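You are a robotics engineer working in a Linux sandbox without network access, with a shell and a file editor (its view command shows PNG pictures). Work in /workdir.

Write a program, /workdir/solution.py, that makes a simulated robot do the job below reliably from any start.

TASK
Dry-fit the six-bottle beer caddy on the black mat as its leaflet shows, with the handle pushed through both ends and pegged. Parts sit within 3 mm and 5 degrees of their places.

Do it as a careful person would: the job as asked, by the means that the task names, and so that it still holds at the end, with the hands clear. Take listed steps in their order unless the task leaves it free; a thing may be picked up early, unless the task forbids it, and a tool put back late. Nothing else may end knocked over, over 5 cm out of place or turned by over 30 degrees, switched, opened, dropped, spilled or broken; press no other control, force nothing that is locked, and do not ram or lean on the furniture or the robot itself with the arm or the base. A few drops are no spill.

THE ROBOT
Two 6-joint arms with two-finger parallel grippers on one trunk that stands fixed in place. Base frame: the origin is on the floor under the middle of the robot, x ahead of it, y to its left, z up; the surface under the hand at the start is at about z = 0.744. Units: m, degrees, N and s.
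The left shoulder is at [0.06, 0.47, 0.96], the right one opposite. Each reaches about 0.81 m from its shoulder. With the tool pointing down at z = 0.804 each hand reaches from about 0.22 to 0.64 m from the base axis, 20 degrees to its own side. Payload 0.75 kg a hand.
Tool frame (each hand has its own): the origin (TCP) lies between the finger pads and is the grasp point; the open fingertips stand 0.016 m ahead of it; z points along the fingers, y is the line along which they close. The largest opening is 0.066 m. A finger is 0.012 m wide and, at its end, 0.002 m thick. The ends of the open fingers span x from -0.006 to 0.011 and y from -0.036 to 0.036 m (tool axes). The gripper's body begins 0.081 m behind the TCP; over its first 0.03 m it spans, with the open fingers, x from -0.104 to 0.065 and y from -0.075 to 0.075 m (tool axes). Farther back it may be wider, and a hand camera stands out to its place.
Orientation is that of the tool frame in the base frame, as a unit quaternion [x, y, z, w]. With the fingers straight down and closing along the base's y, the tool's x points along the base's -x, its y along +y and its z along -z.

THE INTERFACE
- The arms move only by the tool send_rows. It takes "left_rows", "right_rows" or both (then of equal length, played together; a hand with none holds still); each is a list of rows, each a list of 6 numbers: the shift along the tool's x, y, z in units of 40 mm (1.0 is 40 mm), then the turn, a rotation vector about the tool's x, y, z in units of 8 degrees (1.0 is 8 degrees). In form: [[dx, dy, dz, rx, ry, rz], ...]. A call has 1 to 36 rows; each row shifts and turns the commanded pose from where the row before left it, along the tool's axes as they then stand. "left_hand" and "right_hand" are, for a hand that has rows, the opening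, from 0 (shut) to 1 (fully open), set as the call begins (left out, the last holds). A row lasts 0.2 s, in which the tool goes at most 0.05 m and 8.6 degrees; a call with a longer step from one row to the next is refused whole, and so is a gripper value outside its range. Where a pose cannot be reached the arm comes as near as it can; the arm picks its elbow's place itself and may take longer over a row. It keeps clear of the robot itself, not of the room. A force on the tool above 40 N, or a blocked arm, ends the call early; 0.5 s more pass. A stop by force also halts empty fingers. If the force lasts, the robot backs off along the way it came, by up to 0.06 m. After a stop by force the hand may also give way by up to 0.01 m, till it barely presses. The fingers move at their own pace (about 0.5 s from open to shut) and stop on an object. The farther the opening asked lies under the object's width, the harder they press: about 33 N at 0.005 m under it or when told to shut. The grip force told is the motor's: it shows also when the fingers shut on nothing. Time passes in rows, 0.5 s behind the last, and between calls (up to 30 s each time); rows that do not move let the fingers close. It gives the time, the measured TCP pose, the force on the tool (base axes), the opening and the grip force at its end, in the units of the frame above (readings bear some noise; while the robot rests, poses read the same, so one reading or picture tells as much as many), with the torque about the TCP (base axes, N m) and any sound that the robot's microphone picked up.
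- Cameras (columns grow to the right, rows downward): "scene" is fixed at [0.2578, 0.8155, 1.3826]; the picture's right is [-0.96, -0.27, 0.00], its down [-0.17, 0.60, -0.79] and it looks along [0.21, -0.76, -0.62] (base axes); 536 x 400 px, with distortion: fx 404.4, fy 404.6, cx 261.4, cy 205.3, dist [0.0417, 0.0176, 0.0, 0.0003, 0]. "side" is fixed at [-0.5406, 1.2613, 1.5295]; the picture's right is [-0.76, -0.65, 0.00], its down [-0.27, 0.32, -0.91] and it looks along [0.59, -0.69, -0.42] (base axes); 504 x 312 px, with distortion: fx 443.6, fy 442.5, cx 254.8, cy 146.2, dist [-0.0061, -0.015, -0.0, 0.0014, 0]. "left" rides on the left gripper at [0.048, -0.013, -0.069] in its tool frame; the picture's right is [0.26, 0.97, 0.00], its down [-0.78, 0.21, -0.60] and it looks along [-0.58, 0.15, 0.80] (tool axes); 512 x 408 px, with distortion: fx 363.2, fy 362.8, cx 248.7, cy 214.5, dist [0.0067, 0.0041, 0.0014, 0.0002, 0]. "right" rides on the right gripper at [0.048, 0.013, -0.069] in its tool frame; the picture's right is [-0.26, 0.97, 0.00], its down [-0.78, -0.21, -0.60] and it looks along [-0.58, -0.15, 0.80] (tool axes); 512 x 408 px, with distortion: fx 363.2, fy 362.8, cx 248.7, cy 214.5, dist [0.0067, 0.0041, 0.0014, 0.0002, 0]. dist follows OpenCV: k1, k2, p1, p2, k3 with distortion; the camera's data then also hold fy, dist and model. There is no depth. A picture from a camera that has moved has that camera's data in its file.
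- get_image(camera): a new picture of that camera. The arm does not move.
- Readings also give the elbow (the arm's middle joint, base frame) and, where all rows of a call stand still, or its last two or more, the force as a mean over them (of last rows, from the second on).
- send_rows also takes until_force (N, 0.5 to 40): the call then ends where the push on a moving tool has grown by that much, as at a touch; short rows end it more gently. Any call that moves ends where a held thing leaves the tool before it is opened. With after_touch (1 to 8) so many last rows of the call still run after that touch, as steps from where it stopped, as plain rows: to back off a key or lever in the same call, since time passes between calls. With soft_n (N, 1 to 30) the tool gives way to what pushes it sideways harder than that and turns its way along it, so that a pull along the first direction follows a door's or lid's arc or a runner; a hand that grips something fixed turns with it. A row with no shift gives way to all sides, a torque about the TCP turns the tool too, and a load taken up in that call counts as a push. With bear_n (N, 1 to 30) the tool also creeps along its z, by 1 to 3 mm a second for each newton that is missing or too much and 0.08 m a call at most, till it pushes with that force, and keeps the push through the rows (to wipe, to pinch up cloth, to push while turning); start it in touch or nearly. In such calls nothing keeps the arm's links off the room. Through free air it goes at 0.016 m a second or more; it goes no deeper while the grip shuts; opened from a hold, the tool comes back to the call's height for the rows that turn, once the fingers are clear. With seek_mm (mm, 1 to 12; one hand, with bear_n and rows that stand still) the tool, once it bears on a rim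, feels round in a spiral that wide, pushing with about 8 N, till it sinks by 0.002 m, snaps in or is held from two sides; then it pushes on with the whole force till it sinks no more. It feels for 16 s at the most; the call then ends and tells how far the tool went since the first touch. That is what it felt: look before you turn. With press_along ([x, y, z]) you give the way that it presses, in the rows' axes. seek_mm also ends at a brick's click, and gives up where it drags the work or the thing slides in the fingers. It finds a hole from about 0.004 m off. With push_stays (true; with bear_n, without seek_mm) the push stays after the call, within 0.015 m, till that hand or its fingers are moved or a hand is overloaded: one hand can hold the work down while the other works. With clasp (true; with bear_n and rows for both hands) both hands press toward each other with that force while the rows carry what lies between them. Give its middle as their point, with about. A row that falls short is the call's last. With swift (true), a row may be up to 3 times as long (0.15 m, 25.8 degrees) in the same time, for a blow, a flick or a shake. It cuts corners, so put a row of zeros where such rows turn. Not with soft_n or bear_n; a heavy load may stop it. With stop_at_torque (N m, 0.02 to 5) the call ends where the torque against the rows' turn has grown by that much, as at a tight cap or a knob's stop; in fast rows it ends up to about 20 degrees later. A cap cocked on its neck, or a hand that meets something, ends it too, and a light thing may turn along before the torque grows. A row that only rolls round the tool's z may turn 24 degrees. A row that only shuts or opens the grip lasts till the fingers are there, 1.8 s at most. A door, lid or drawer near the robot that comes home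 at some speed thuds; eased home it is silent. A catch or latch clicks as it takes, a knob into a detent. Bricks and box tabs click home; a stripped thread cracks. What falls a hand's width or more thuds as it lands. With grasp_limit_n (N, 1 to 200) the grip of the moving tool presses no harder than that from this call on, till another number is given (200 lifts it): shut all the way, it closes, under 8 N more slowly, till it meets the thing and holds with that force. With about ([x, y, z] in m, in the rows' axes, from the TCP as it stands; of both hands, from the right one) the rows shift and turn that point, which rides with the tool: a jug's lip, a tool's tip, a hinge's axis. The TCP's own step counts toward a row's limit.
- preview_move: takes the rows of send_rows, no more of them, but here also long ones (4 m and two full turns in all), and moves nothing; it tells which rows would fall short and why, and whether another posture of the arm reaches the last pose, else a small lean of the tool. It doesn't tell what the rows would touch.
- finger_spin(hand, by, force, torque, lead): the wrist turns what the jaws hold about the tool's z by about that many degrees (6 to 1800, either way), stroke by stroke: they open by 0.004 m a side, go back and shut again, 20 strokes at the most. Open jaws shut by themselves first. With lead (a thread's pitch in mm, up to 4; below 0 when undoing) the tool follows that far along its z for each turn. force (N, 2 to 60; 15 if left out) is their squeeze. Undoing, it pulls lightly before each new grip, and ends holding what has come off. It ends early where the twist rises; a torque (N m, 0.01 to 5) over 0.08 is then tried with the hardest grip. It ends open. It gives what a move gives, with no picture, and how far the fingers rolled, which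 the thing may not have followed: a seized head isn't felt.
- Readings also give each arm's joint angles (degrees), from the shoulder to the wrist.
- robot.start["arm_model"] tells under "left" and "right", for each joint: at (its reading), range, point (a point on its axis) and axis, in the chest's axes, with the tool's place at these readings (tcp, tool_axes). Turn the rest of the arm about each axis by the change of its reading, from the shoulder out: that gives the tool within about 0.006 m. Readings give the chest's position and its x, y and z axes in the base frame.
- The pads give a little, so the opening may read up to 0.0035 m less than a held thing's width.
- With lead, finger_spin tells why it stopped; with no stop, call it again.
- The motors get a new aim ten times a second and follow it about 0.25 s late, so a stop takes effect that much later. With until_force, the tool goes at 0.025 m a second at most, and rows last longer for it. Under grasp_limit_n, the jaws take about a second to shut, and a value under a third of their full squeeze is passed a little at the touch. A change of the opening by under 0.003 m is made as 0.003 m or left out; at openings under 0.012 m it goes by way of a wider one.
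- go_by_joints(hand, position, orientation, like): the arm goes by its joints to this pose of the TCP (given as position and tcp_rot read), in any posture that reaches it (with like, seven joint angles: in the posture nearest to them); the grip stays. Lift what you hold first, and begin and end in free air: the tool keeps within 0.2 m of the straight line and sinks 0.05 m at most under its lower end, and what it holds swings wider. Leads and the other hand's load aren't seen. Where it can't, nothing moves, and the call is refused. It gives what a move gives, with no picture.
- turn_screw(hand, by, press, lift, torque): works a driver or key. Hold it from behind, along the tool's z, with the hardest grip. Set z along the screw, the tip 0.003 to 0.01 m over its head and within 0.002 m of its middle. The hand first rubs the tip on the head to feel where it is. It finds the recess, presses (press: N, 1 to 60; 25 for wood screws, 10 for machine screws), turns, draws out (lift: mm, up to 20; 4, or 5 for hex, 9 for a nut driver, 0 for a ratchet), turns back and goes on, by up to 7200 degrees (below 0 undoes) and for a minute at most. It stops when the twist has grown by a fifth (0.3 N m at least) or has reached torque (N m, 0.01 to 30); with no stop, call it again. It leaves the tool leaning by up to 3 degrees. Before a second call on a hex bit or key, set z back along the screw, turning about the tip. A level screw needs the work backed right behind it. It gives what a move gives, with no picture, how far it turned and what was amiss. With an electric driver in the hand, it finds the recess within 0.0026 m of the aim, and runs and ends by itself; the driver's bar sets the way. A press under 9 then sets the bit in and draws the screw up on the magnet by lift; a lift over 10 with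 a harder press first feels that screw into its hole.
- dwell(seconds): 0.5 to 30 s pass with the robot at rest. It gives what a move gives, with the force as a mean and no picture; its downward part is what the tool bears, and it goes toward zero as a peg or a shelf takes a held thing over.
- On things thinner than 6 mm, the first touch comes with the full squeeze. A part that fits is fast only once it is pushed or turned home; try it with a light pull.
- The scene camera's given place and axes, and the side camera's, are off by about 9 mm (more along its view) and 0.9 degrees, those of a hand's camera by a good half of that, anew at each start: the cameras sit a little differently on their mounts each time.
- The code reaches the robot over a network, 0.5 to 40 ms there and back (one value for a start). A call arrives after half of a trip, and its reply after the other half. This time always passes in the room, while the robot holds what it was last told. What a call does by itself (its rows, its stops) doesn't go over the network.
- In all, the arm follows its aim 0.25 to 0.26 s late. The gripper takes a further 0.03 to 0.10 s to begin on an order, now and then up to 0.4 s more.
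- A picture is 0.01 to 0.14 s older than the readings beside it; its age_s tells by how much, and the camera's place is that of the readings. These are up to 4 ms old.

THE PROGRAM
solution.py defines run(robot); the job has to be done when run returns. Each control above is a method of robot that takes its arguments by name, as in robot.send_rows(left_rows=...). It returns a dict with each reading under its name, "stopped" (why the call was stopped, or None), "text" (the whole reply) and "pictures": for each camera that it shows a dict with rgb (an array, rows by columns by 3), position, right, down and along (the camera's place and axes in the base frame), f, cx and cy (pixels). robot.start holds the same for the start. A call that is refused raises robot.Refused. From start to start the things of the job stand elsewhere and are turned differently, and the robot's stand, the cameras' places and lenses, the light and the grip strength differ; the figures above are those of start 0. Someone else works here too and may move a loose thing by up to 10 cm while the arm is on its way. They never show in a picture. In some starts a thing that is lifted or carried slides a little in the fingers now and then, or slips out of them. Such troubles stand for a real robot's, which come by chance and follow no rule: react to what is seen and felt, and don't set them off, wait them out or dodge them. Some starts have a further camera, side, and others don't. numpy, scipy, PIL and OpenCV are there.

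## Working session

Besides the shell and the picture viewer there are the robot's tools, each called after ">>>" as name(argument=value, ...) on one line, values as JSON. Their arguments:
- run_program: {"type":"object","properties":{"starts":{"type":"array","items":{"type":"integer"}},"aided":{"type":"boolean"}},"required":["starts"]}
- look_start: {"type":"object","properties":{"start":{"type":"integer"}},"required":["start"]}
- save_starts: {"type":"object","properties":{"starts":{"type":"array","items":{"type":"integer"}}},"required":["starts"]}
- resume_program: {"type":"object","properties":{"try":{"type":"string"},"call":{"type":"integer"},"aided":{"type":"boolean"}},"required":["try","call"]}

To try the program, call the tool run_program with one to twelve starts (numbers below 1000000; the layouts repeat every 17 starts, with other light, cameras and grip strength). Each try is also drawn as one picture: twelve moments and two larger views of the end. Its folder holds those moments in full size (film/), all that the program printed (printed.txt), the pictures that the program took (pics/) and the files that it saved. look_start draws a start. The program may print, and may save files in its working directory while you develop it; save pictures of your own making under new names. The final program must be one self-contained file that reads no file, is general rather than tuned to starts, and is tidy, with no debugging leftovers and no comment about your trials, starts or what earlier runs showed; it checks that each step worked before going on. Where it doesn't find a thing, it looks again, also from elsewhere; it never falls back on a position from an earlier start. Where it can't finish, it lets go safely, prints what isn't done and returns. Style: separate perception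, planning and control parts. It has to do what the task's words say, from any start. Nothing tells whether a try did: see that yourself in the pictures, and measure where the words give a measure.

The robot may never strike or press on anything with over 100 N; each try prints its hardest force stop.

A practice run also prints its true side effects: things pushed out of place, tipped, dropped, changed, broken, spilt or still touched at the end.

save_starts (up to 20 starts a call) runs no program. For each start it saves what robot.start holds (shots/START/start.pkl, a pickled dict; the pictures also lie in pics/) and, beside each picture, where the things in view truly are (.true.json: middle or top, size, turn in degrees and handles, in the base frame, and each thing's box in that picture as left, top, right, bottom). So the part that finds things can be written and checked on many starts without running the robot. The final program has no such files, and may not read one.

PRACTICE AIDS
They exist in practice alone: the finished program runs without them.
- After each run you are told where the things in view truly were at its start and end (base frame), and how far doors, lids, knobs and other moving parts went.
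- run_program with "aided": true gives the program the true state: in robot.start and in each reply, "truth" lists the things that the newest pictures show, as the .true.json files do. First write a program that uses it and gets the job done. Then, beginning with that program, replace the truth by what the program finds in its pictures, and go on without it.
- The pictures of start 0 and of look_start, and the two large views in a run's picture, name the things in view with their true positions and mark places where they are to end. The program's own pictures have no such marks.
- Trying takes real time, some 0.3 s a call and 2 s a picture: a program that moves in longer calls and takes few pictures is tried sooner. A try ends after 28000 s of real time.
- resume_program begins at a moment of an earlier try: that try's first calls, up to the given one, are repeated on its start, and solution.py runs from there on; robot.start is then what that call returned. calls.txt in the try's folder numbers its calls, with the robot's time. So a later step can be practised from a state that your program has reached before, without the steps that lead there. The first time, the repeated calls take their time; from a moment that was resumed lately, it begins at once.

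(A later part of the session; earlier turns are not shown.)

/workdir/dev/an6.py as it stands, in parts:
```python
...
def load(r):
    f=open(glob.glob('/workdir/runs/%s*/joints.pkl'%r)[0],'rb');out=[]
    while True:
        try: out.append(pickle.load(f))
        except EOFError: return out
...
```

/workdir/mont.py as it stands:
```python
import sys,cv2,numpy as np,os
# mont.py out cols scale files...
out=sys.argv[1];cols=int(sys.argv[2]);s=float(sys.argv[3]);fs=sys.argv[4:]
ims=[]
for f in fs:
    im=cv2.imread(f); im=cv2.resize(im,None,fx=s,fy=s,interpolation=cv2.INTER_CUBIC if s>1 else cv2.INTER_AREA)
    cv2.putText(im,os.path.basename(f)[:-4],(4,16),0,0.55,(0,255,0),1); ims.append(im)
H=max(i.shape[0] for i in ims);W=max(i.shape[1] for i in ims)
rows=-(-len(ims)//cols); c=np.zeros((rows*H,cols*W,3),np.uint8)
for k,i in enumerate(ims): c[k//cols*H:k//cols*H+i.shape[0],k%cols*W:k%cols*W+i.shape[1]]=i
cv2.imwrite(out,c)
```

```bash
cd /workdir; cat src/k_drive.py src/l_crew.py src/m_work.py
```

```text
# ---------------------------------------------------------------- control: moving the soft arms

class Lead:
    """How far each joint's command has to run ahead of the joint, learnt as the arm moves.

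    Its terms: friction against the joint's way, sag under the arm's weight and under the load, a bias, and a local rest."""

    LOCAL = np.array([0.05, 0.15, 0.15, 0.12, 0.12, 0.1]) * DEG

    def __init__(self, linkage):
        self.linkage = linkage
        self.value = np.array([[0.15, 0, 0, 0], [0.81, -0.1, -0.25, -0.27], [0.4, -0.05, -0.3, -0.09],
                               [0.13, -0.69, -1.5, 0], [0.12, -0.25, -1, -0.1], [0.1, 0, -1.5, 0]]) * DEG
        doubt = np.array([[0.07, 0, 0, 0.08], [0.2, 0.04, 0.15, 0.2], [0.15, 0.06, 0.2, 0.2],
                          [0.07, 0.3, 1, 0.15], [0.07, 0.25, 0.7, 0.15], [0.07, 0, 1, 0.15]]) * DEG
        self.value = np.c_[self.value, np.zeros(6)]
        self.cov = np.array([np.diag(np.square(row)) for row in np.c_[doubt, self.LOCAL]])
        self.way, self.q = np.zeros(6), np.zeros(6)
        self.load = (0.0, np.zeros(3))  # its weight, and its centre in the tool's axes

    def kept(self, q):
        return np.exp(-norm(q - self.q) / 0.7)

    def terms(self, q, way):
        centre = apply(self.linkage.tool(q), self.load[1])
        load = -self.load[0] * np.r_[EZ, np.cross(centre, EZ)] @ self.linkage.screws(q)
        return np.c_[way, self.linkage.loads(q), load, np.ones(6), np.full(6, self.kept(q))]

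    def at(self, q, way):
        return np.sum(self.terms(q, way) * self.value, 1)

    def learn(self, q, way, lead, joints):
        kept, self.q = self.kept(q), q
        self.value[:, -1] *= kept
        self.cov[:, -1] *= kept
        self.cov[:, :, -1] *= kept
        self.cov[:, -1, -1] += (1 - kept ** 2) * self.LOCAL ** 2
        for j, terms in zip(np.flatnonzero(joints), self.terms(q, way)[joints]):
            gain = self.cov[j] @ terms / (terms @ self.cov[j] @ terms + (0.06 * DEG) ** 2)
            self.value[j] += gain * np.clip(lead[j] - terms @ self.value[j], -0.7 * DEG, 0.7 * DEG)
            self.cov[j] -= np.outer(gain, terms @ self.cov[j])


class Drive:
    """Moves one arm so that its tool truly gets to where it is sent."""

    def __init__(self, robot, world, hand):
        self.robot, self.world, self.hand, self.linkage = robot, world, hand, hand.linkage
        self.lead = Lead(hand.linkage)
        self.aim = self.linkage.tool(hand.parent.read)
        self.drift = np.inf  # how many calls ago the commanded pose was set outright

    def sync(self):
        """Sets the commanded pose outright, since rows only tell changes to it."""
        aim = self.aim
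        if np.isinf(self.drift):
            aim = self.linkage.tool(self.hand.parent.read + self.lead.at(self.hand.parent.read, np.zeros(6)))
        try:
            reply = self.robot.go_by_joints(hand=self.hand.name, position=aim[:3, 3].tolist(),
                                            orientation=Rotation.from_matrix(aim[:3, :3]).as_quat().tolist(),
                                            like=np.insert(self.hand.parent.read / DEG, 2, 0).tolist())
        except self.robot.Refused:
            return
        self.world.follow(reply)
        self.aim, self.drift = aim, 0

    def send(self, aims, opening=None, **options):
        """Plays rows through commanded poses."""
        rows = []
        for aim in aims:
            step = gap(self.aim, aim)
            count = int(max(norm(step[:3]) / 0.049, norm(step[3:]) / (8.5 * DEG))) + 1
            for k in range(count):
                pose = blend(self.aim, aim, 1 / (count - k))
                rows.append((gap(self.aim, pose) / spread(40, 8)).tolist())
                self.aim = pose
        if opening is not None:
            options[self.hand.name + "_hand"] = float(np.clip(opening / FULL_OPEN, 0, 1))
        for first in range(0, len(rows), 36):
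            reply = self.robot.send_rows(**{self.hand.name + "_rows": rows[first:first + 36]}, **options)
            self.world.follow(reply)
            self.drift += 1
            if reply["stopped"]:
                self.aim, self.drift = self.linkage.tool(self.hand.parent.read), np.inf
                raise Trouble(f"the {self.hand.name} arm was stopped: {reply['stopped']}")

    def play(self, path, opening=None, free=True):
        """Leads the joints through true angles, one set for each row."""
        part = self.world.held(self.hand)
        self.lead.load = (part.kind.weight, apply(part.value, part.kind.centre)) if part and part.kind is not FLOOR else (0.0, np.zeros(3))
        begin = last = self.hand.parent.read
        command, way, aims = self.linkage.joints(self.aim), self.lead.way, []
        travelled = np.zeros(6)
        for q in path:
            read = self.hand.reading_for(q)
            moving = np.abs(read - last) > np.where(np.sign(read - last) == way, 0.02, 0.06) * DEG
            turned = moving & (np.sign(read - last) != way)
            travelled = np.where(turned, 0, travelled) + np.abs(read - last) * moving
            way, last = np.where(moving, np.sign(read - last), way), np.where(moving, read, last)
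            command = np.where(moving, read + self.lead.at(read, way), command)
            aims.append(self.linkage.tool(command))
        self.lead.way = way
        self.send(aims, opening)
        read = self.hand.parent.read
        if free and np.isfinite(self.drift):
            self.lead.learn(read, way, command - read, (travelled > 0.04 * DEG) & (np.abs(read - begin) > 0.04 * DEG))

    def travel(self, space, corners, opening=None):
        """Goes through free air along a route."""
        if self.drift > (30 if space.load else 5) and space.clearance(self.hand.q) >= 0.6 * space.SAFE:
            self.sync()
        self.play(space.paced(corners), opening)

    def glide(self, poses, pace=8 * MM, opening=None, free=True):
        """Goes in straight lines through tool poses, by so much in each row."""
        line, last = [], self.hand.pose
        for pose in poses:
            step = gap(last, pose)
            count = int(max(norm(step[:3]), norm(step[3:]) * 0.2) / pace) + 1
            line += [blend(last, pose, (k + 1) / count) for k in range(count)]
            last = pose
        self.play(self.linkage.joints(np.array(line + line[-1:])), opening, free)

    def settle(self, pose, at, tolerance, tries=4):
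        """Trims the tool to a pose, within a tolerance at the pose 'at'. Shoulder and elbow turn back only if they must."""
        for _ in range(tries):
            miss = gap(np.eye(4), inv(at) @ pose @ inv(self.hand.pose) @ at) / tolerance
            if np.abs(miss).max() < 1:
                return True
            rows = adjoint(inv(at)) @ self.linkage.screws(self.hand.q) / tolerance[:, None]
            choices = []
            for stiff in ((), (1,), (2,), (1, 2)):
                ease = np.where(np.isin(np.arange(6), stiff), 1e-4, 0.7) * DEG
                step = np.linalg.solve(rows.T @ rows + np.diag(ease ** -2), rows.T @ miss)
                back = (step * self.lead.way < -0.01 * DEG)[1:3]
                choices.append((np.abs(rows @ step - miss).max() + 0.6 * back.sum(), step))
            self.play([self.hand.q + min(choices, key=lambda choice: choice[0])[1]] * 2)
        return False

    def grip(self, opening, **options):
        self.send([self.aim], opening, **options)


# ---------------------------------------------------------------- control: both arms and the cameras

class Crew:
    """Takes pictures and moves the arms, keeping each out of the other's way."""

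    RESTS = np.array([20, -22, 108, 0, 80, 20]) * DEG

    def __init__(self, robot, world):
        self.robot, self.world = robot, world
        self.drives = {hand: Drive(robot, world, hand) for hand in world.hands.values()}
        self.album = []

    def look(self, name, recent=None):
        sighting = Sighting(self.world, name, Picture(self.robot.get_image(camera=name)["pictures"][name]))
        sighting.absorb()
        sighting.review(recent)
        self.album = self.album[-11:] + [sighting]
        return sighting

    def space(self, hand, opening=None, others=None):
        part = self.world.held(hand)
        return Space(self.world, hand, opening, part and (part, part.value), others=others)

    def sweep(self, hand, tools, opening=None):
        """The room that an arm and its load take in some tool poses."""
        part = self.world.held(hand)
        return ([Space.arm_of(hand, q, opening) for q in hand.linkage.joints(tools)]
                + ([part.shape.boxes.at(tool @ part.value).grown(8 * MM) for tool in tools] if part else []))

    def rest(self, hand):
        if norm(hand.q - self.RESTS) > 0.1:
            space = self.space(hand)
            self.drives[hand].travel(space, space.route(hand.q, self.RESTS))

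    def go(self, hand, q, opening=None, further=()):
        """Brings an arm to joint angles. The other, if it is idle, first makes room for that and for further tool poses."""
        other = self.world.other(hand)
        room = self.sweep(hand, np.array([hand.linkage.tool(q), *further]), opening)
        if not self.world.held(other) and Space.arm_of(other).clearance(Boxes.join(room), 0.02) < 0.01:
            self.rest(other)
        space = self.space(hand, opening and max(opening, hand.opening))
        try:
            corners = space.route(hand.q, q, patience=150)
        except Trouble:
            if not self.world.held(other):
                self.rest(other)
            space = self.space(hand, opening and max(opening, hand.opening))
            corners = space.route(hand.q, q)
        self.drives[hand].travel(space, corners, opening)

    def post(self, watcher, question, others=()):
        """The posture from which an idle arm answers a question best, clear of further boxes."""
        opening, watcher.opening = watcher.opening, FULL_OPEN
        try:
            space = self.space(watcher, others=[Space.arm_of(self.world.other(watcher)), *others])
            return Lookout(self.world, watcher).best(space, question)[0]
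        finally:
            watcher.opening = opening

    def stand(self, watcher, q):
        if norm(watcher.q - q) > DEG or watcher.opening < FULL_OPEN - 5 * MM:
            self.go(watcher, q, FULL_OPEN)


# ---------------------------------------------------------------- control: taking, handing over and fitting a part

class Handling:
    """Brings one part into one place."""

    SLIDE = spread((0.7, 0.2, 0.7), (0.4, 1.2, 0.4))  # how a part may shift between the pads when it is pushed

    def __init__(self, crew, part, place, fittings):
        self.crew, self.world, self.part, self.place = crew, crew.world, part, place
        self.planner = Planner(crew.world, part, fittings)

    @property
    def pads(self):
        return self.part.parent.pose @ frame(place=PAD)

    def look(self, hand):
        return self.crew.look(hand.name, self.part)

    def way_off(self, hand, grip, width):
        """A straight way of the fingers off the part, as tool poses in its axes, and how wide they can open on it."""
        pose, others = self.part.pose, [Space.arm_of(self.world.other(hand), margin=0)]
        lines, _ = self.planner.exits(self.planner.space(hand, width, others), (pose @ grip)[None], grip[None], Planner.GRACE)
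        tools = np.array([pose @ grip, *lines[0]])
        widths = width + np.array([0, 6, 12, 20]) * MM
        room = np.array([(self.planner.space(hand, each, others).clearance(hand.linkage.joints(tools), 8 * MM).min(),
                          hand.linkage.hand(each + SPARE).at(tools).clearance(self.part.boxes, 3 * MM).min()) for each in widths])
        return inv(pose) @ lines[0], widths[np.all(room >= room[0] - 0.5 * MM, 1)][-1] + SPARE

    def take(self, hold):
        """Shuts a hand on the part, wherever that rests or is held."""
        part, hand, drive = self.part, hold.hand, self.crew.drives[hold.hand]
        line, opening = self.way_off(hand, hold.grip, hold.width)
        q = hand.linkage.joints(part.pose @ line[-1])
        wide = self.crew.space(hand, FULL_OPEN, []).clearance(q) > 15 * MM
        self.crew.go(hand, q, FULL_OPEN if wide else opening, part.pose @ np.array([hold.grip, line[1]]))
        tolerance = spread(1.0, 1.5)
        self.look(hand)
        drive.glide(part.pose @ line[-2::-1], 12 * MM, opening)
        at = part.pose @ hold.grip @ frame(place=PAD)
        if Question(self.world, part, (hand, at, tolerance)).doubt() > 1:
            self.look(hand)
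        drive.glide([part.pose @ hold.grip], 5 * MM)
        drive.settle(part.pose @ hold.grip, at, spread((1.5, 1, 1), 1.5), 2)
        drive.grip(0)
        if not hold.width - 4.5 * MM < hand.opening < hold.width + 2.5 * MM:
            raise Trouble(f"the fingers missed the {part.kind.name}")
        part.attach(hand)
        part.disturb(spread((0.5, 4, 0.5), (3, 0.7, 3)), self.pads)
        misses = gap(np.eye(4), inv(self.pads) @ hand.pose @ inv(hold.grip) @ inv(part.pose) @ self.pads)
        part.constrain(hand, self.pads, misses, spread((np.inf, 0.4, np.inf), (1, np.inf, 1)))

    def pick(self, hold):
        rise = self.planner.lift()[0][:3, 3] - self.part.pose[:3, 3]
        self.take(hold)
        self.crew.drives[hold.hand].glide([moved(hold.hand.pose, rise)], 10 * MM)
        self.part.disturb(self.SLIDE, self.pads)

    def carry(self, pose, further=()):
        hand = self.part.parent
        self.crew.go(hand, hand.linkage.joints(pose @ inv(self.part.value)), further=[each @ inv(self.part.value) for each in further])

    def leave(self, hand, width):
        """Opens the fingers and draws them off the part."""
        line, opening = self.way_off(hand, inv(self.part.pose) @ hand.pose, width)
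        self.crew.drives[hand].grip(opening)
        self.crew.drives[hand].glide(self.part.pose @ line[:3], 12 * MM)

    def hand_over(self, giver, taker):
        self.carry(taker.pose, [taker.pose])
        self.take(taker)
        self.leave(giver.hand, giver.width)
        self.part.disturb(self.SLIDE, self.pads)

    def move(self, poses, pace, free=True):
        self.crew.drives[self.part.parent].glide(np.array(poses) @ inv(self.part.value), pace, free=free)

    def question(self, fitting, stage):
        support, point = fitting.mates[stage.mate]
        at, ignored = fitting.seat(stage.mate) @ frame(place=point), np.full(3, np.inf)
        return Question(self.world, self.part, (support, at, np.r_[stage.tolerance[:3], ignored]),
                        (self.world.floor, at, np.r_[ignored, stage.tolerance[3:]]))

    def watch(self, fitting, stage):
        """Brings the idle hand's camera to where it will see the start of a stage best."""
        hand = self.part.parent
        start = fitting.seat(stage.mate) @ stage.path[0] @ inv(self.part.value)
        room = self.crew.sweep(hand, np.array([hand.pose, fitting.seat(stage.mate) @ stage.path[-1] @ inv(self.part.value)]))
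        with supposing(self.world, hand, hand.linkage.joints(start)):
            q = self.crew.post(self.world.other(hand), self.question(fitting, stage), room)
        self.crew.stand(self.world.other(hand), q)

    def line_up(self, fitting, stage):
        """Brings the part to the start of a stage, as exactly as that needs."""
        hand = self.part.parent
        watcher = self.world.other(hand)
        self.watch(fitting, stage)
        self.look(watcher)
        self.move([fitting.seat(stage.mate) @ stage.path[0]], 8 * MM)
        for eye in (watcher, hand):
            if self.question(fitting, stage).doubt() > 1:
                self.look(eye)
        at = self.question(fitting, stage).terms[0][1]
        self.crew.drives[hand].settle(fitting.seat(stage.mate) @ stage.path[0] @ inv(self.part.value), at, stage.tolerance * 1.2)

    def stroke(self, fitting, stage):
        """Moves the part along a stage's path. Tells whether it got there."""
        self.move(fitting.seat(stage.mate) @ np.array(stage.path[1:]), 2 * MM if stage.tolerance is not None else 6 * MM, free=False)
        self.part.disturb(self.SLIDE, self.pads)
        self.jostle()
        self.look(self.world.other(self.part.parent))
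        points = np.array([point for _, point in fitting.mates])
        misses = local(fitting.seat(stage.mate), apply(self.part.pose @ inv(stage.path[-1]), points)) - points
        self.miss = misses
        return np.all(-misses @ stage.way < stage.slack)

    def jostle(self):
        """Allows for what a touch may have done to the caddy."""
        self.world.floor.disturb(spread((0.3, 0.3, 0), (0, 0, 0.15)))
        for part in self.world.fitted():
            if part is not self.world.floor:
                part.disturb(spread(0.1, (0.7 if part.kind is PANEL else 0.3, 0.05, 0.05)))

    def tip_up(self, hand, seat, width):
        """Leads a leaning part upright between the loosened fingers."""
        pads = apply(hand.pose, PAD)
        self.crew.drives[hand].grip(width + 5 * MM)
        self.crew.drives[hand].glide([moved(hand.pose, apply(seat @ inv(self.part.pose), pads) - pads)], 3 * MM)
        self.crew.drives[hand].grip(width + 25 * MM)
        self.part.reset(seat, spread(0.5, (3, 0.3, 0.4)))

    def drag(self, hand, target):
        """Takes the floor by one end and brings that end to where it is in the target pose."""
        floor, drive = self.part, self.crew.drives[hand]
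        holds = self.planner.holds(hand, self.planner.options(hand, floor.pose[None]))
        if not holds:
            return
        hold = min(holds.values(), key=lambda each: each.cost)
        end = apply(hold.grip, PAD)
        if norm((apply(floor.pose, end) - apply(target, end))[:2]) < 1.5 * MM:
            return
        self.take(hold)
        along = np.sign(end[0]) * (apply(target, end) - apply(floor.pose, end * [-1.05, 1, 1]))
        turn = about(apply(floor.pose, end), rz(np.arctan2(along[1], along[0]) - heading(floor.pose)))
        height, tool = floor.pose[2, 3], moved(turn @ hand.pose, (apply(target, end) - apply(floor.pose, end)) * [1, 1, 0])
        drive.glide([moved(hand.pose, 5 * MM * EZ), moved(tool, 5 * MM * EZ)], 2 * MM, free=False)
        for _ in range(3):
            miss = (tool[:3, 3] - hand.pose[:3, 3]) * [1, 1, 0]
            if norm(miss) > 0.8 * MM:
                drive.send([moved(drive.aim, miss * share) for share in (0.5, 1, 1)])
        drive.glide([tool], 2 * MM, free=False)
        floor.attach(self.world.bench)
        floor.reset(frame(rz(heading(floor.pose)), (*floor.pose[:2, 3], height)), spread((2, 2, 0.3), (0.1, 0.1, 1)))
        self.leave(hand, hold.width)
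        self.crew.stand(hand, self.crew.post(hand, Question(self.world, floor, (self.world.mat, floor.pose, spread(1, 0.3)))))
        self.look(hand)

    def fit(self, hold):
        part, fitting, hand = self.part, hold.fitting, hold.hand
        part.relabel(inv(hold.twin))
        outline = fitting.outline()
        self.carry(outline[0], outline[1::2])
        for number in range(len(fitting.stages(0))):
            for wiggle in (2, 2.5, 3, 3.5):
                stage = fitting.stages(wiggle)[number]
                if stage.tolerance is not None:
                    self.line_up(fitting, stage)
                if self.stroke(fitting, stage):
                    break
                self.move([fitting.seat(stage.mate) @ stage.path[0]], 6 * MM, free=False)
                self.jostle()
            else:
                raise Trouble(f"the {part.kind.name} does not go in")
        part.attach(self.world.floor)
        part.place = self.place
        if abs(part.value[2, 1]) > np.sin(5 * DEG):
            self.tip_up(hand, fitting.seat(), hold.width)
        self.leave(hand, hold.width)
        part.reset(self.world.floor.pose @ self.place, spread(0.5, (1.5, 0.3, 0.4)))
        self.jostle()
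        self.look(self.world.other(hand))

    def run(self):
        while True:
            holds = self.planner.plan()
            if self.part.parent is not holds[0].hand:
                self.pick(holds[0])
            elif len(holds) > 1:
                self.hand_over(*holds)
            else:
                return self.fit(holds[0])
```

```bash
cd /workdir; cat dev/trace.py dev/ex5.py dev/lib.py dev/lg.sh dev/ed.py; cat dev/cfg; ls runs; cat shots/0/pics/*left.true.json | head -c 1500
```

```text
# ---- development tracing (appended to solution.py for practice runs only)
import pickle,os,traceback,functools,sys
np.set_printoptions(precision=2,suppress=True,linewidth=200)
LOG=open('log.txt','w');T0=time.time();STATE={'depth':0,'pic':0}
def say(*a): print('%4d %5.0f '%(STATE['rec'].n if 'rec' in STATE else 0,time.time()-T0)+'  '*STATE['depth']+' '.join(map(str,a)),file=LOG,flush=True)
class Rec:
    def __init__(s,robot,n=0): s.robot=robot;s.start=robot.start;s.Refused=robot.Refused;s.n=n;s.wait=0;s.last=robot.start;STATE['rec']=s
    def __getattr__(s,n):
        if n.startswith('__'): raise AttributeError(n)
        def f(**k):
            t=time.time();r=getattr(s.robot,n)(**k);s.wait+=time.time()-t;s.n+=1
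            if n!='get_image':
                s.last=r
                odd=[l for l in r['text'].split('\n') if l.strip() and not l.startswith(('clock','left_','right_','chest')) and 'joints allow' not in l]
                if odd or r['stopped']: say('TEXT',odd,r['stopped'])
            return r
        return f
    def __reduce__(s): return (int,())
def nm(b): return b.name if isinstance(b,Hand) else b.kind.name.replace(' ','_')+str(STATE['world'].parts(b.kind).index(b)) if getattr(b,'kind',None) else 'fix'
def sp(v): return (np.asarray(v)/spread(1,1)).round(1)
def wrap(cls,name,before=None,after=None):
    f=getattr(cls,name)
    @functools.wraps(f)
    def g(self,*a,**k):
        if before: say(name,before(self,*a,**k));STATE['depth']+=1
        try: r=f(self,*a,**k)
        except Trouble as e: say(name,'TROUBLE',e);raise
        finally:
            if before: STATE['depth']-=1
        if after:
            m=after(self,r,*a,**k)
            if m is not None: say(name+' ->',m)
        return r
    setattr(cls,name,g)
def overlay(S,label):
    W=S.world;st=S.stretches(W.present()+list(W.hands.values()));s=2
    im=cv2.resize(S.picture.rgb[...,::-1].astype(np.uint8),None,fx=s,fy=s,interpolation=cv2.INTER_CUBIC)
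    for i in range(len(st.pixel)):
        t=st.normal[i,::-1]*[1,-1]*st.length[i]*0.2
        a,b=[tuple(np.round((((st.pixel[i]+k*t)+0.5)*s-0.5)*16).astype(int)) for k in(1,-1)]
        cv2.line(im,a,b,(0,255,0),1,cv2.LINE_AA,4)
    cv2.putText(im,label,(4,30),0,1,(0,255,255),2);os.makedirs('ov',exist_ok=True);cv2.imwrite('ov/%s.jpg'%label,im)
def ev(S): return ' '.join('%s %d/%.2f%s'%(nm(b),e.amount[0],e.support[0],'!' if e.against else '') for b,e in S.evidence.items() if e.amount[0]>60 and b.kind)
def after_look(c,S,name,*a):
    overlay(S,'%04d_%s'%(STATE['rec'].n,name));W=c.world;held=[W.held(h) for h in W.hands.values() if W.held(h)]
    return name+' '+ev(S)+''.join(' | inhand %s'%inhand(p) for p in held)
def inhand(p):
    G=inv(p.value);return '%s'%sp(gap(STATE.get('grip',G)@frame(place=PAD),G@frame(place=PAD)))
def hdesc(h,pose):
    T=pose@h.grip;return '%s c%s tilt %.0f head %.0f q%s cost %.1f'%(h.hand.name,(apply(h.grip,PAD)/MM).round(0),np.arccos(-T[2,2])/DEG,np.arctan2(T[1,2],T[0,2])/DEG,(h.hand.linkage.joints(T)/DEG).round(0),h.cost)
def st_arm(d,pose=None):
    n=d.hand.name;r=STATE['rec'].last;e='' if pose is None else 'err %s %.1f'%(((d.hand.pose[:3,3]-pose[:3,3])/MM).round(1),norm(gap(pose,d.hand.pose)[3:])/DEG)
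    return '%s %s lead %s F %s w %.1f'%(n,e,((d.linkage.joints(d.aim)-d.hand.parent.read)/DEG),np.round(r[n+'_contact_force']),r[n+'_gripper_width']*1000)
wrap(Crew,'look',None,after_look)
wrap(Sighting,'regain',None,lambda S,r,b,*a:(overlay(S,'%04d_regain'%STATE['rec'].n),nm(b),r)[1:])
wrap(Drive,'travel',None,lambda d,r,space,c,*a:'%d corners q%s '%(len(c),(c[-1]/DEG).round(0))+st_arm(d,d.linkage.tool(c[-1])))
wrap(Drive,'glide',None,lambda d,r,poses,*a,**k:st_arm(d,poses[-1]))
wrap(Drive,'settle',lambda d,pose,at,tol,*a:sp(gap(np.eye(4),inv(at)@pose@inv(d.hand.pose)@at)),lambda d,r,pose,at,tol,*a:(r,sp(gap(np.eye(4),inv(at)@pose@inv(d.hand.pose)@at))))
wrap(Drive,'grip',None,lambda d,r,*a,**k:st_arm(d))
def _take(H,h): STATE['grip']=h.grip;return nm(H.part)+' '+hdesc(h,H.part.pose)
wrap(Handling,'take',_take,lambda H,r,h:inhand(H.part))
def _fit(H,h): STATE['grip']=h.twin@STATE.get('grip',h.grip);return nm(H.part)+' fitting %.1f '%h.fitting.cost+hdesc(h,h.fitting.outline()[-1]@h.twin)
wrap(Handling,'fit',_fit,lambda H,r,h:(sp(gap(H.place,H.part.value)),'floor',sp(gap(H.world.mat.pose@ON_MAT,H.world.floor.pose))))
wrap(Handling,'line_up',lambda H,f,s:'',lambda H,r,f,s:'doubt %.2f'%H.question(f,s).doubt())
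wrap(Handling,'stroke',lambda H,f,s:'',lambda H,r,f,s:(r,(H.miss/MM).round(1).tolist()))
wrap(Handling,'drag',lambda H,h,t:h.name,lambda H,r,h,t:('floor',sp(gap(H.world.mat.pose@ON_MAT,H.world.floor.pose))))
def _send(d,r,aims,*a,**k):
    p=d.world.held(d.hand)
    with open('joints.pkl','ab') as f: pickle.dump((STATE['rec'].n,d.hand.name,np.array([d.linkage.joints(x) for x in aims]),d.hand.parent.read,d.lead.way,d.lead.terms(d.hand.parent.read,d.lead.way),STATE['rec'].last['clock'],STATE['rec'].last[d.hand.name+'_contact_force'],sys._getframe(2).f_locals.get('free')),f)
wrap(Drive,'send',None,_send)
wrap(Lookout,'best',None,lambda L,r,*a,**k:'%s promise %.2f'%(L.hand.name,r[1]))
def checkpoint(obj,label):
    os.makedirs('ck',exist_ok=True);n=STATE['rec'].n;say('CHECKPOINT',label,n)
    class P(pickle.Pickler):
        def persistent_id(s,o):
            if isinstance(o,Rec): return 'rec'
            if isinstance(o,(Kind,Shape,type)):
                for k,v in globals().items():
                    if v is o and (k.isupper() or (isinstance(o,type) and o.__module__==Kind.__module__)): return k
                    if isinstance(v,Kind) and v.shape is o: return k+'.shape'
                for i,v in enumerate(RACKS):
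                    if v is o: return 'RACKS[%d]'%i
                if o is Hand.Joints: return 'Hand.Joints'
            if isinstance(o,Sighting): return 'None'
            if isinstance(o,Picture): o.maps={}
    P(open('ck/%d.pkl'%n,'wb')).dump(obj)
def restore(path):
    class U(pickle.Unpickler):
        def persistent_load(s,k): return STATE['rec'] if k=='rec' else eval(k,globals())
    return U(open(path,'rb')).load()
def run(robot):
    cfg=eval(open('/workdir/dev/cfg').read());R=Rec(robot,cfg.get('call',0))
    try:
        if cfg.get('run'):
            C=restore('/workdir/runs/%s/ck/%d.pkl'%(cfg['run'],cfg['call']));W=STATE['world']=C.world;C.album=[]
            for d in C.drives.values(): d.drift=getattr(d,'drift',100)
        else:
            W=STATE['world']=World(robot.start);W.furnish(shift(.552,-.002,.74))
            for h in HANDS: Sighting(W,h,W.pictures[h]).lay([W.hands[h]])
            for h in ('scene',*HANDS): Sighting(W,h,W.pictures[h]).absorb()
            for b,xy in zip(W.parts(PEG),[(.466,.426),(.676,.163)]): b.reset(shift(*xy,.766),spread((3,3,1),1));b.lost=False
            C=Crew(R,W)
            for h in ('right','left'): Handling(C,W.floor,None,[]).drag(W.hands[h],W.mat.pose@shift(x=-.001)@frame(rz(-3.8*DEG))@ON_MAT)
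        todo=[(kind,fit,kind.places[i]) for kind,fit,idx in STEPS for i in idx]
        for kind,fit,place in todo[len(W.fitted())-1:cfg.get('until',16)]:
            checkpoint(C,kind.name)
            part=[b for b in W.parts(kind) if b.place is None][0]
            Handling(C,part,place,fit(W,place)).run()
        checkpoint(C,'end')
    except Exception: traceback.print_exc()
    print('calls',R.n,'wait %.0f total %.0f'%(R.wait,time.time()-T0))
import sys,json,glob,pickle,os
for f in sorted(glob.glob('/workdir/src/*.py')): exec(compile(open(f).read(),f,'exec'))
np.set_printoptions(precision=3,suppress=True,linewidth=170)
def loaddata(f):
    f=f[:-4] if f.endswith('.png') else f
    d=json.load(open(f+'.json'));d['rgb']=cv2.imread(f+'.png')[...,::-1].copy();return d
def draw(pic,st,wt=None,s=1):
    im=cv2.resize(pic.rgb[...,::-1].astype(np.uint8),None,fx=s,fy=s,interpolation=cv2.INTER_CUBIC)
    for i in range(len(st.pixel)):
        t=st.normal[i,::-1]*[1,-1]*st.length[i]*0.3;c=(0,255,0) if wt is None or wt[i]>0.3 else (255,0,255)
        a,b=[tuple(np.round((((st.pixel[i]+k*t)+0.5)*s-0.5)*16).astype(int)) for k in(1,-1)]
        cv2.line(im,a,b,c,1,cv2.LINE_AA,4)
    return im
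def wire(im,pic,cam,boxes,col=(0,255,255),s=1):
    C=np.array(np.meshgrid([-1,1],[-1,1],[-1,1],indexing='ij')).reshape(3,-1).T
    for T,h in zip(boxes.poses,boxes.halves):
        P=apply(T,C*h)
        for i in range(8):
            for b in (1,2,4):
                if i&b: continue
                L=local(cam,np.linspace(P[i],P[i|b],30));L=L[(L[:,2]>0.02)&(np.abs(L[:,:2]).max(1)<1.2*L[:,2])]
                if len(L)>1: cv2.polylines(im,[np.round((pic.project(L)+.5)*s*16-8).astype(np.int32)],False,col,1,cv2.LINE_AA,4)
    return im
def sheet(ims,cols,out):
    H=max(i.shape[0] for i in ims);W=max(i.shape[1] for i in ims);c=np.zeros((-(-len(ims)//cols)*H,cols*W,3),np.uint8)
    for k,i in enumerate(ims): c[k//cols*H:k//cols*H+i.shape[0],k%cols*W:k%cols*W+i.shape[1]]=i
    cv2.imwrite(out,c)
#!/bin/bash
# lg.sh run [from] [to] : condensed log
f=$(ls -d /workdir/runs/$1*/ | head -1)log.txt
awk -v a=${2:-0} -v b=${3:-99999} '$1>=a && $1<=b' $f | sed 's/ lead \[[^]]*\]//; s/np.True_/T/; s/np.False_/F/; s/array//g; s/  */ /g' | cut -c1-${W:-190}
def sub(p,*pairs):
    p='/workdir/'+p;s=open(p).read()
    for a,b in zip(pairs[::2],pairs[1::2]):
        assert a in s,(p,a)
        s=s.replace(a,b)
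    open(p,'w').write(s)
def between(p,a,b,new):
    p='/workdir/'+p;s=open(p).read();i=s.index(a);j=s.index(b,i+1) if b else len(s)
    open(p,'w').write(s[:i]+new+s[j:])
dict(until=16,run='013_start2',call=337)
002_start4
003_start0
004_start4
005_start4
006_start4
007_start2
008_start2
009_start2
010_start2
011_start2
012_start2
013_start2
014_start2
{"time_s": 0.0, "things": [{"name": "caddy floor", "centre": [0.552, -0.002, 0.751], "size": [0.264, 0.19, 0.018], "yaw": -90.0, "tilt": 0, "foot_top_z": [0.742, 0.76], "box": [-22, 69, 179, 247]}, {"name": "end panel", "centre": [0.505, -0.332, 0.874], "size": [0.19, 0.012, 0.256], "yaw": 0.0, "tilt": 0, "foot_top_z": [0.746, 1.002]}, {"name": "pale slat", "centre": [0.419, 0.395, 0.763], "size": [0.248, 0.012, 0.026], "yaw": 0.0, "tilt": 0, "foot_top_z": [0.75, 0.776], "box": [351, 48, 475, 240]}, {"name": "red slat", "centre": [0.419, 0.226, 0.763], "size": [0.248, 0.012, 0.026], "yaw": 0.0, "tilt": 0, "foot_top_z": [0.75, 0.776], "box": [237, -1, 315, 213]}, {"name": "pale slat", "centre": [0.419, 0.311, 0.763], "size": [0.248, 0.012, 0.026], "yaw": 0.0, "tilt": 0, "foot_top_z": [0.75, 0.776], "box": [295, 23, 399, 226]}, {"name": "top rail", "centre": [0.35, -0.002, 0.757], "size": [0.26, 0.032, 0.011], "yaw": -90.0, "tilt": 0, "foot_top_z": [0.752, 0.763], "box": [34, -2, 196, 46]}, {"name": "short divider", "centre": [0.505, -0.207, 0.781], "size": [0.135, 0.006, 0.07], "yaw": 0.0, "tilt": 0, "foot_top_z": [0.746, 0.816]}, {"name": "handle peg", "centre": [0.581, 0.373, 0.77], "size": [0.015, 0.015, 0.052], "yaw": -92.0, "tilt": 0, "foot_top_z": [0.744, 0.796], "box": [325, 239, 339, 268]}, {"name": "end panel", "centre": [0.505, -0.396, 0.874], "size": [0.19, 0.012, 0.256], "yaw": 0.0, "tilt": 0, "foot_top_z": [0.746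, 1.002]}, {"name": "pale slat", "centre": [0.413, 0
```

```bash
cd /workdir; ls shots/0/pics; python3 mont.py v/a.png 4 0.75 shots/{0,1,9,13}/pics/000_scene.png shots/{0,1,9,13}/pics/000_left.png shots/{0,1,9,13}/pics/000_right.png; python3 - <<'E'
import pickle
for s in range(17):
    d=pickle.load(open(f'shots/{s}/start.pkl','rb'));print(s,list(d['pictures']),[round(x,3) for x in d['left_position']],[round(x,3) for x in d['right_position']],[round(x,2) for x in d['pictures']['scene']['position']],round(d['pictures']['scene']['f']), d['pictures']['scene']['rgb'].shape, d['chest position'])
E
```

```text
000_left.json
000_left.png
000_left.true.json
000_right.json
000_right.png
000_right.true.json
000_scene.json
000_scene.png
000_scene.true.json
000_side.json
000_side.png
000_side.true.json
0 ['scene', 'right', 'left', 'side'] [0.31, 0.172, 1.083] [0.382, -0.165, 0.983] [np.float64(0.26), np.float64(0.82), np.float64(1.38)] 404 (400, 536, 3) [-0.0001, -0.0001, 0.9597]
1 ['scene', 'right', 'left', 'side'] [0.33, 0.125, 1.005] [0.323, -0.143, 0.998] [np.float64(0.35), np.float64(0.78), np.float64(1.43)] 418 (400, 536, 3) [0.0002, -0.0002, 0.9601]
2 ['scene', 'right', 'left', 'side'] [0.328, 0.13, 1.052] [0.372, -0.19, 1.027] [np.float64(0.2), np.float64(0.68), np.float64(1.48)] 381 (400, 536, 3) [-0.0, -0.0003, 0.9602]
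3 ['scene', 'right', 'left', 'side'] [0.305, 0.178, 1.085] [0.322, -0.143, 1.008] [np.float64(0.08), np.float64(1.02), np.float64(2.18)] 539 (400, 536, 3) [0.0001, -0.0001, 0.9599]
4 ['scene', 'right', 'left', 'side'] [0.334, 0.116, 1.051] [0.317, -0.155, 1.066] [np.float64(0.18), np.float64(-0.7), np.float64(1.43)] 448 (400, 536, 3) [0.0, -0.0002, 0.96]
5 ['scene', 'right', 'left', 'side'] [0.385, 0.226, 1.008] [0.336, -0.108, 1.021] [np.float64(-0.01), np.float64(-0.62), np.float64(1.96)] 539 (400, 536, 3) [-0.0001, 0.0, 0.9601]
6 ['scene', 'right', 'left', 'side'] [0.333, 0.117, 0.992] [0.324, -0.14, 0.998] [np.float64(0.17), np.float64(0.51), np.float64(1.67)] 339 (400, 536, 3) [-0.0001, 0.0, 0.96]
7 ['scene', 'right', 'left', 'side'] [0.318, 0.154, 1.06] [0.333, -0.115, 1.041] [np.float64(0.27), np.float64(0.76), np.float64(1.39)] 400 (400, 536, 3) [-0.0001, 0.0001, 0.96]
8 ['scene', 'right', 'left', 'side'] [0.39, 0.146, 0.955] [0.376, -0.181, 0.998] [np.float64(0.68), np.float64(0.64), np.float64(1.5)] 406 (400, 536, 3) [0.0, 0.0, 0.9599]
9 ['scene', 'right', 'left', 'side'] [0.322, 0.144, 1.011] [0.338, -0.098, 0.996] [np.float64(-0.61), np.float64(-1.23), np.float64(2.33)] 539 (400, 536, 3) [0.0, -0.0001, 0.96]
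10 ['scene', 'right', 'left', 'side'] [0.324, 0.139, 1.014] [0.373, -0.187, 0.996] [np.float64(0.13), np.float64(1.03), np.float64(1.58)] 539 (400, 536, 3) [0.0, -0.0001, 0.9599]
11 ['scene', 'right', 'left', 'side'] [0.35, 0.039, 1.023] [0.334, -0.251, 1.075] [np.float64(0.64), np.float64(0.54), np.float64(1.54)] 365 (400, 536, 3) [0.0, 0.0002, 0.9602]
12 ['scene', 'right', 'left', 'side'] [0.308, 0.174, 1.058] [0.371, -0.191, 1.002] [np.float64(0.33), np.float64(0.81), np.float64(1.42)] 389 (400, 536, 3) [-0.0, -0.0, 0.9601]
13 ['scene', 'right', 'left', 'side'] [0.392, 0.142, 0.954] [0.386, -0.156, 0.976] [np.float64(0.2), np.float64(0.85), np.float64(1.88)] 487 (400, 536, 3) [-0.0, 0.0002, 0.9601]
14 ['scene', 'right', 'left', 'side'] [0.483, 0.356, 0.996] [0.286, -0.033, 0.954] [np.float64(0.24), np.float64(-0.45), np.float64(1.61)] 378 (400, 536, 3) [-0.0001, 0.0001, 0.9601]
15 ['scene', 'right', 'left', 'side'] [0.363, 0.206, 1.008] [0.326, -0.135, 1.035] [np.float64(-0.28), np.float64(-0.85), np.float64(2.14)] 539 (400, 536, 3) [-0.0, 0.0002, 0.9598]
16 ['scene', 'right', 'left', 'side'] [0.312, 0.166, 1.065] [0.37, -0.19, 0.982] [np.float64(0.41), np.float64(0.76), np.float64(1.41)] 409 (400, 536, 3) [0.0, 0.0001, 0.96]
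```

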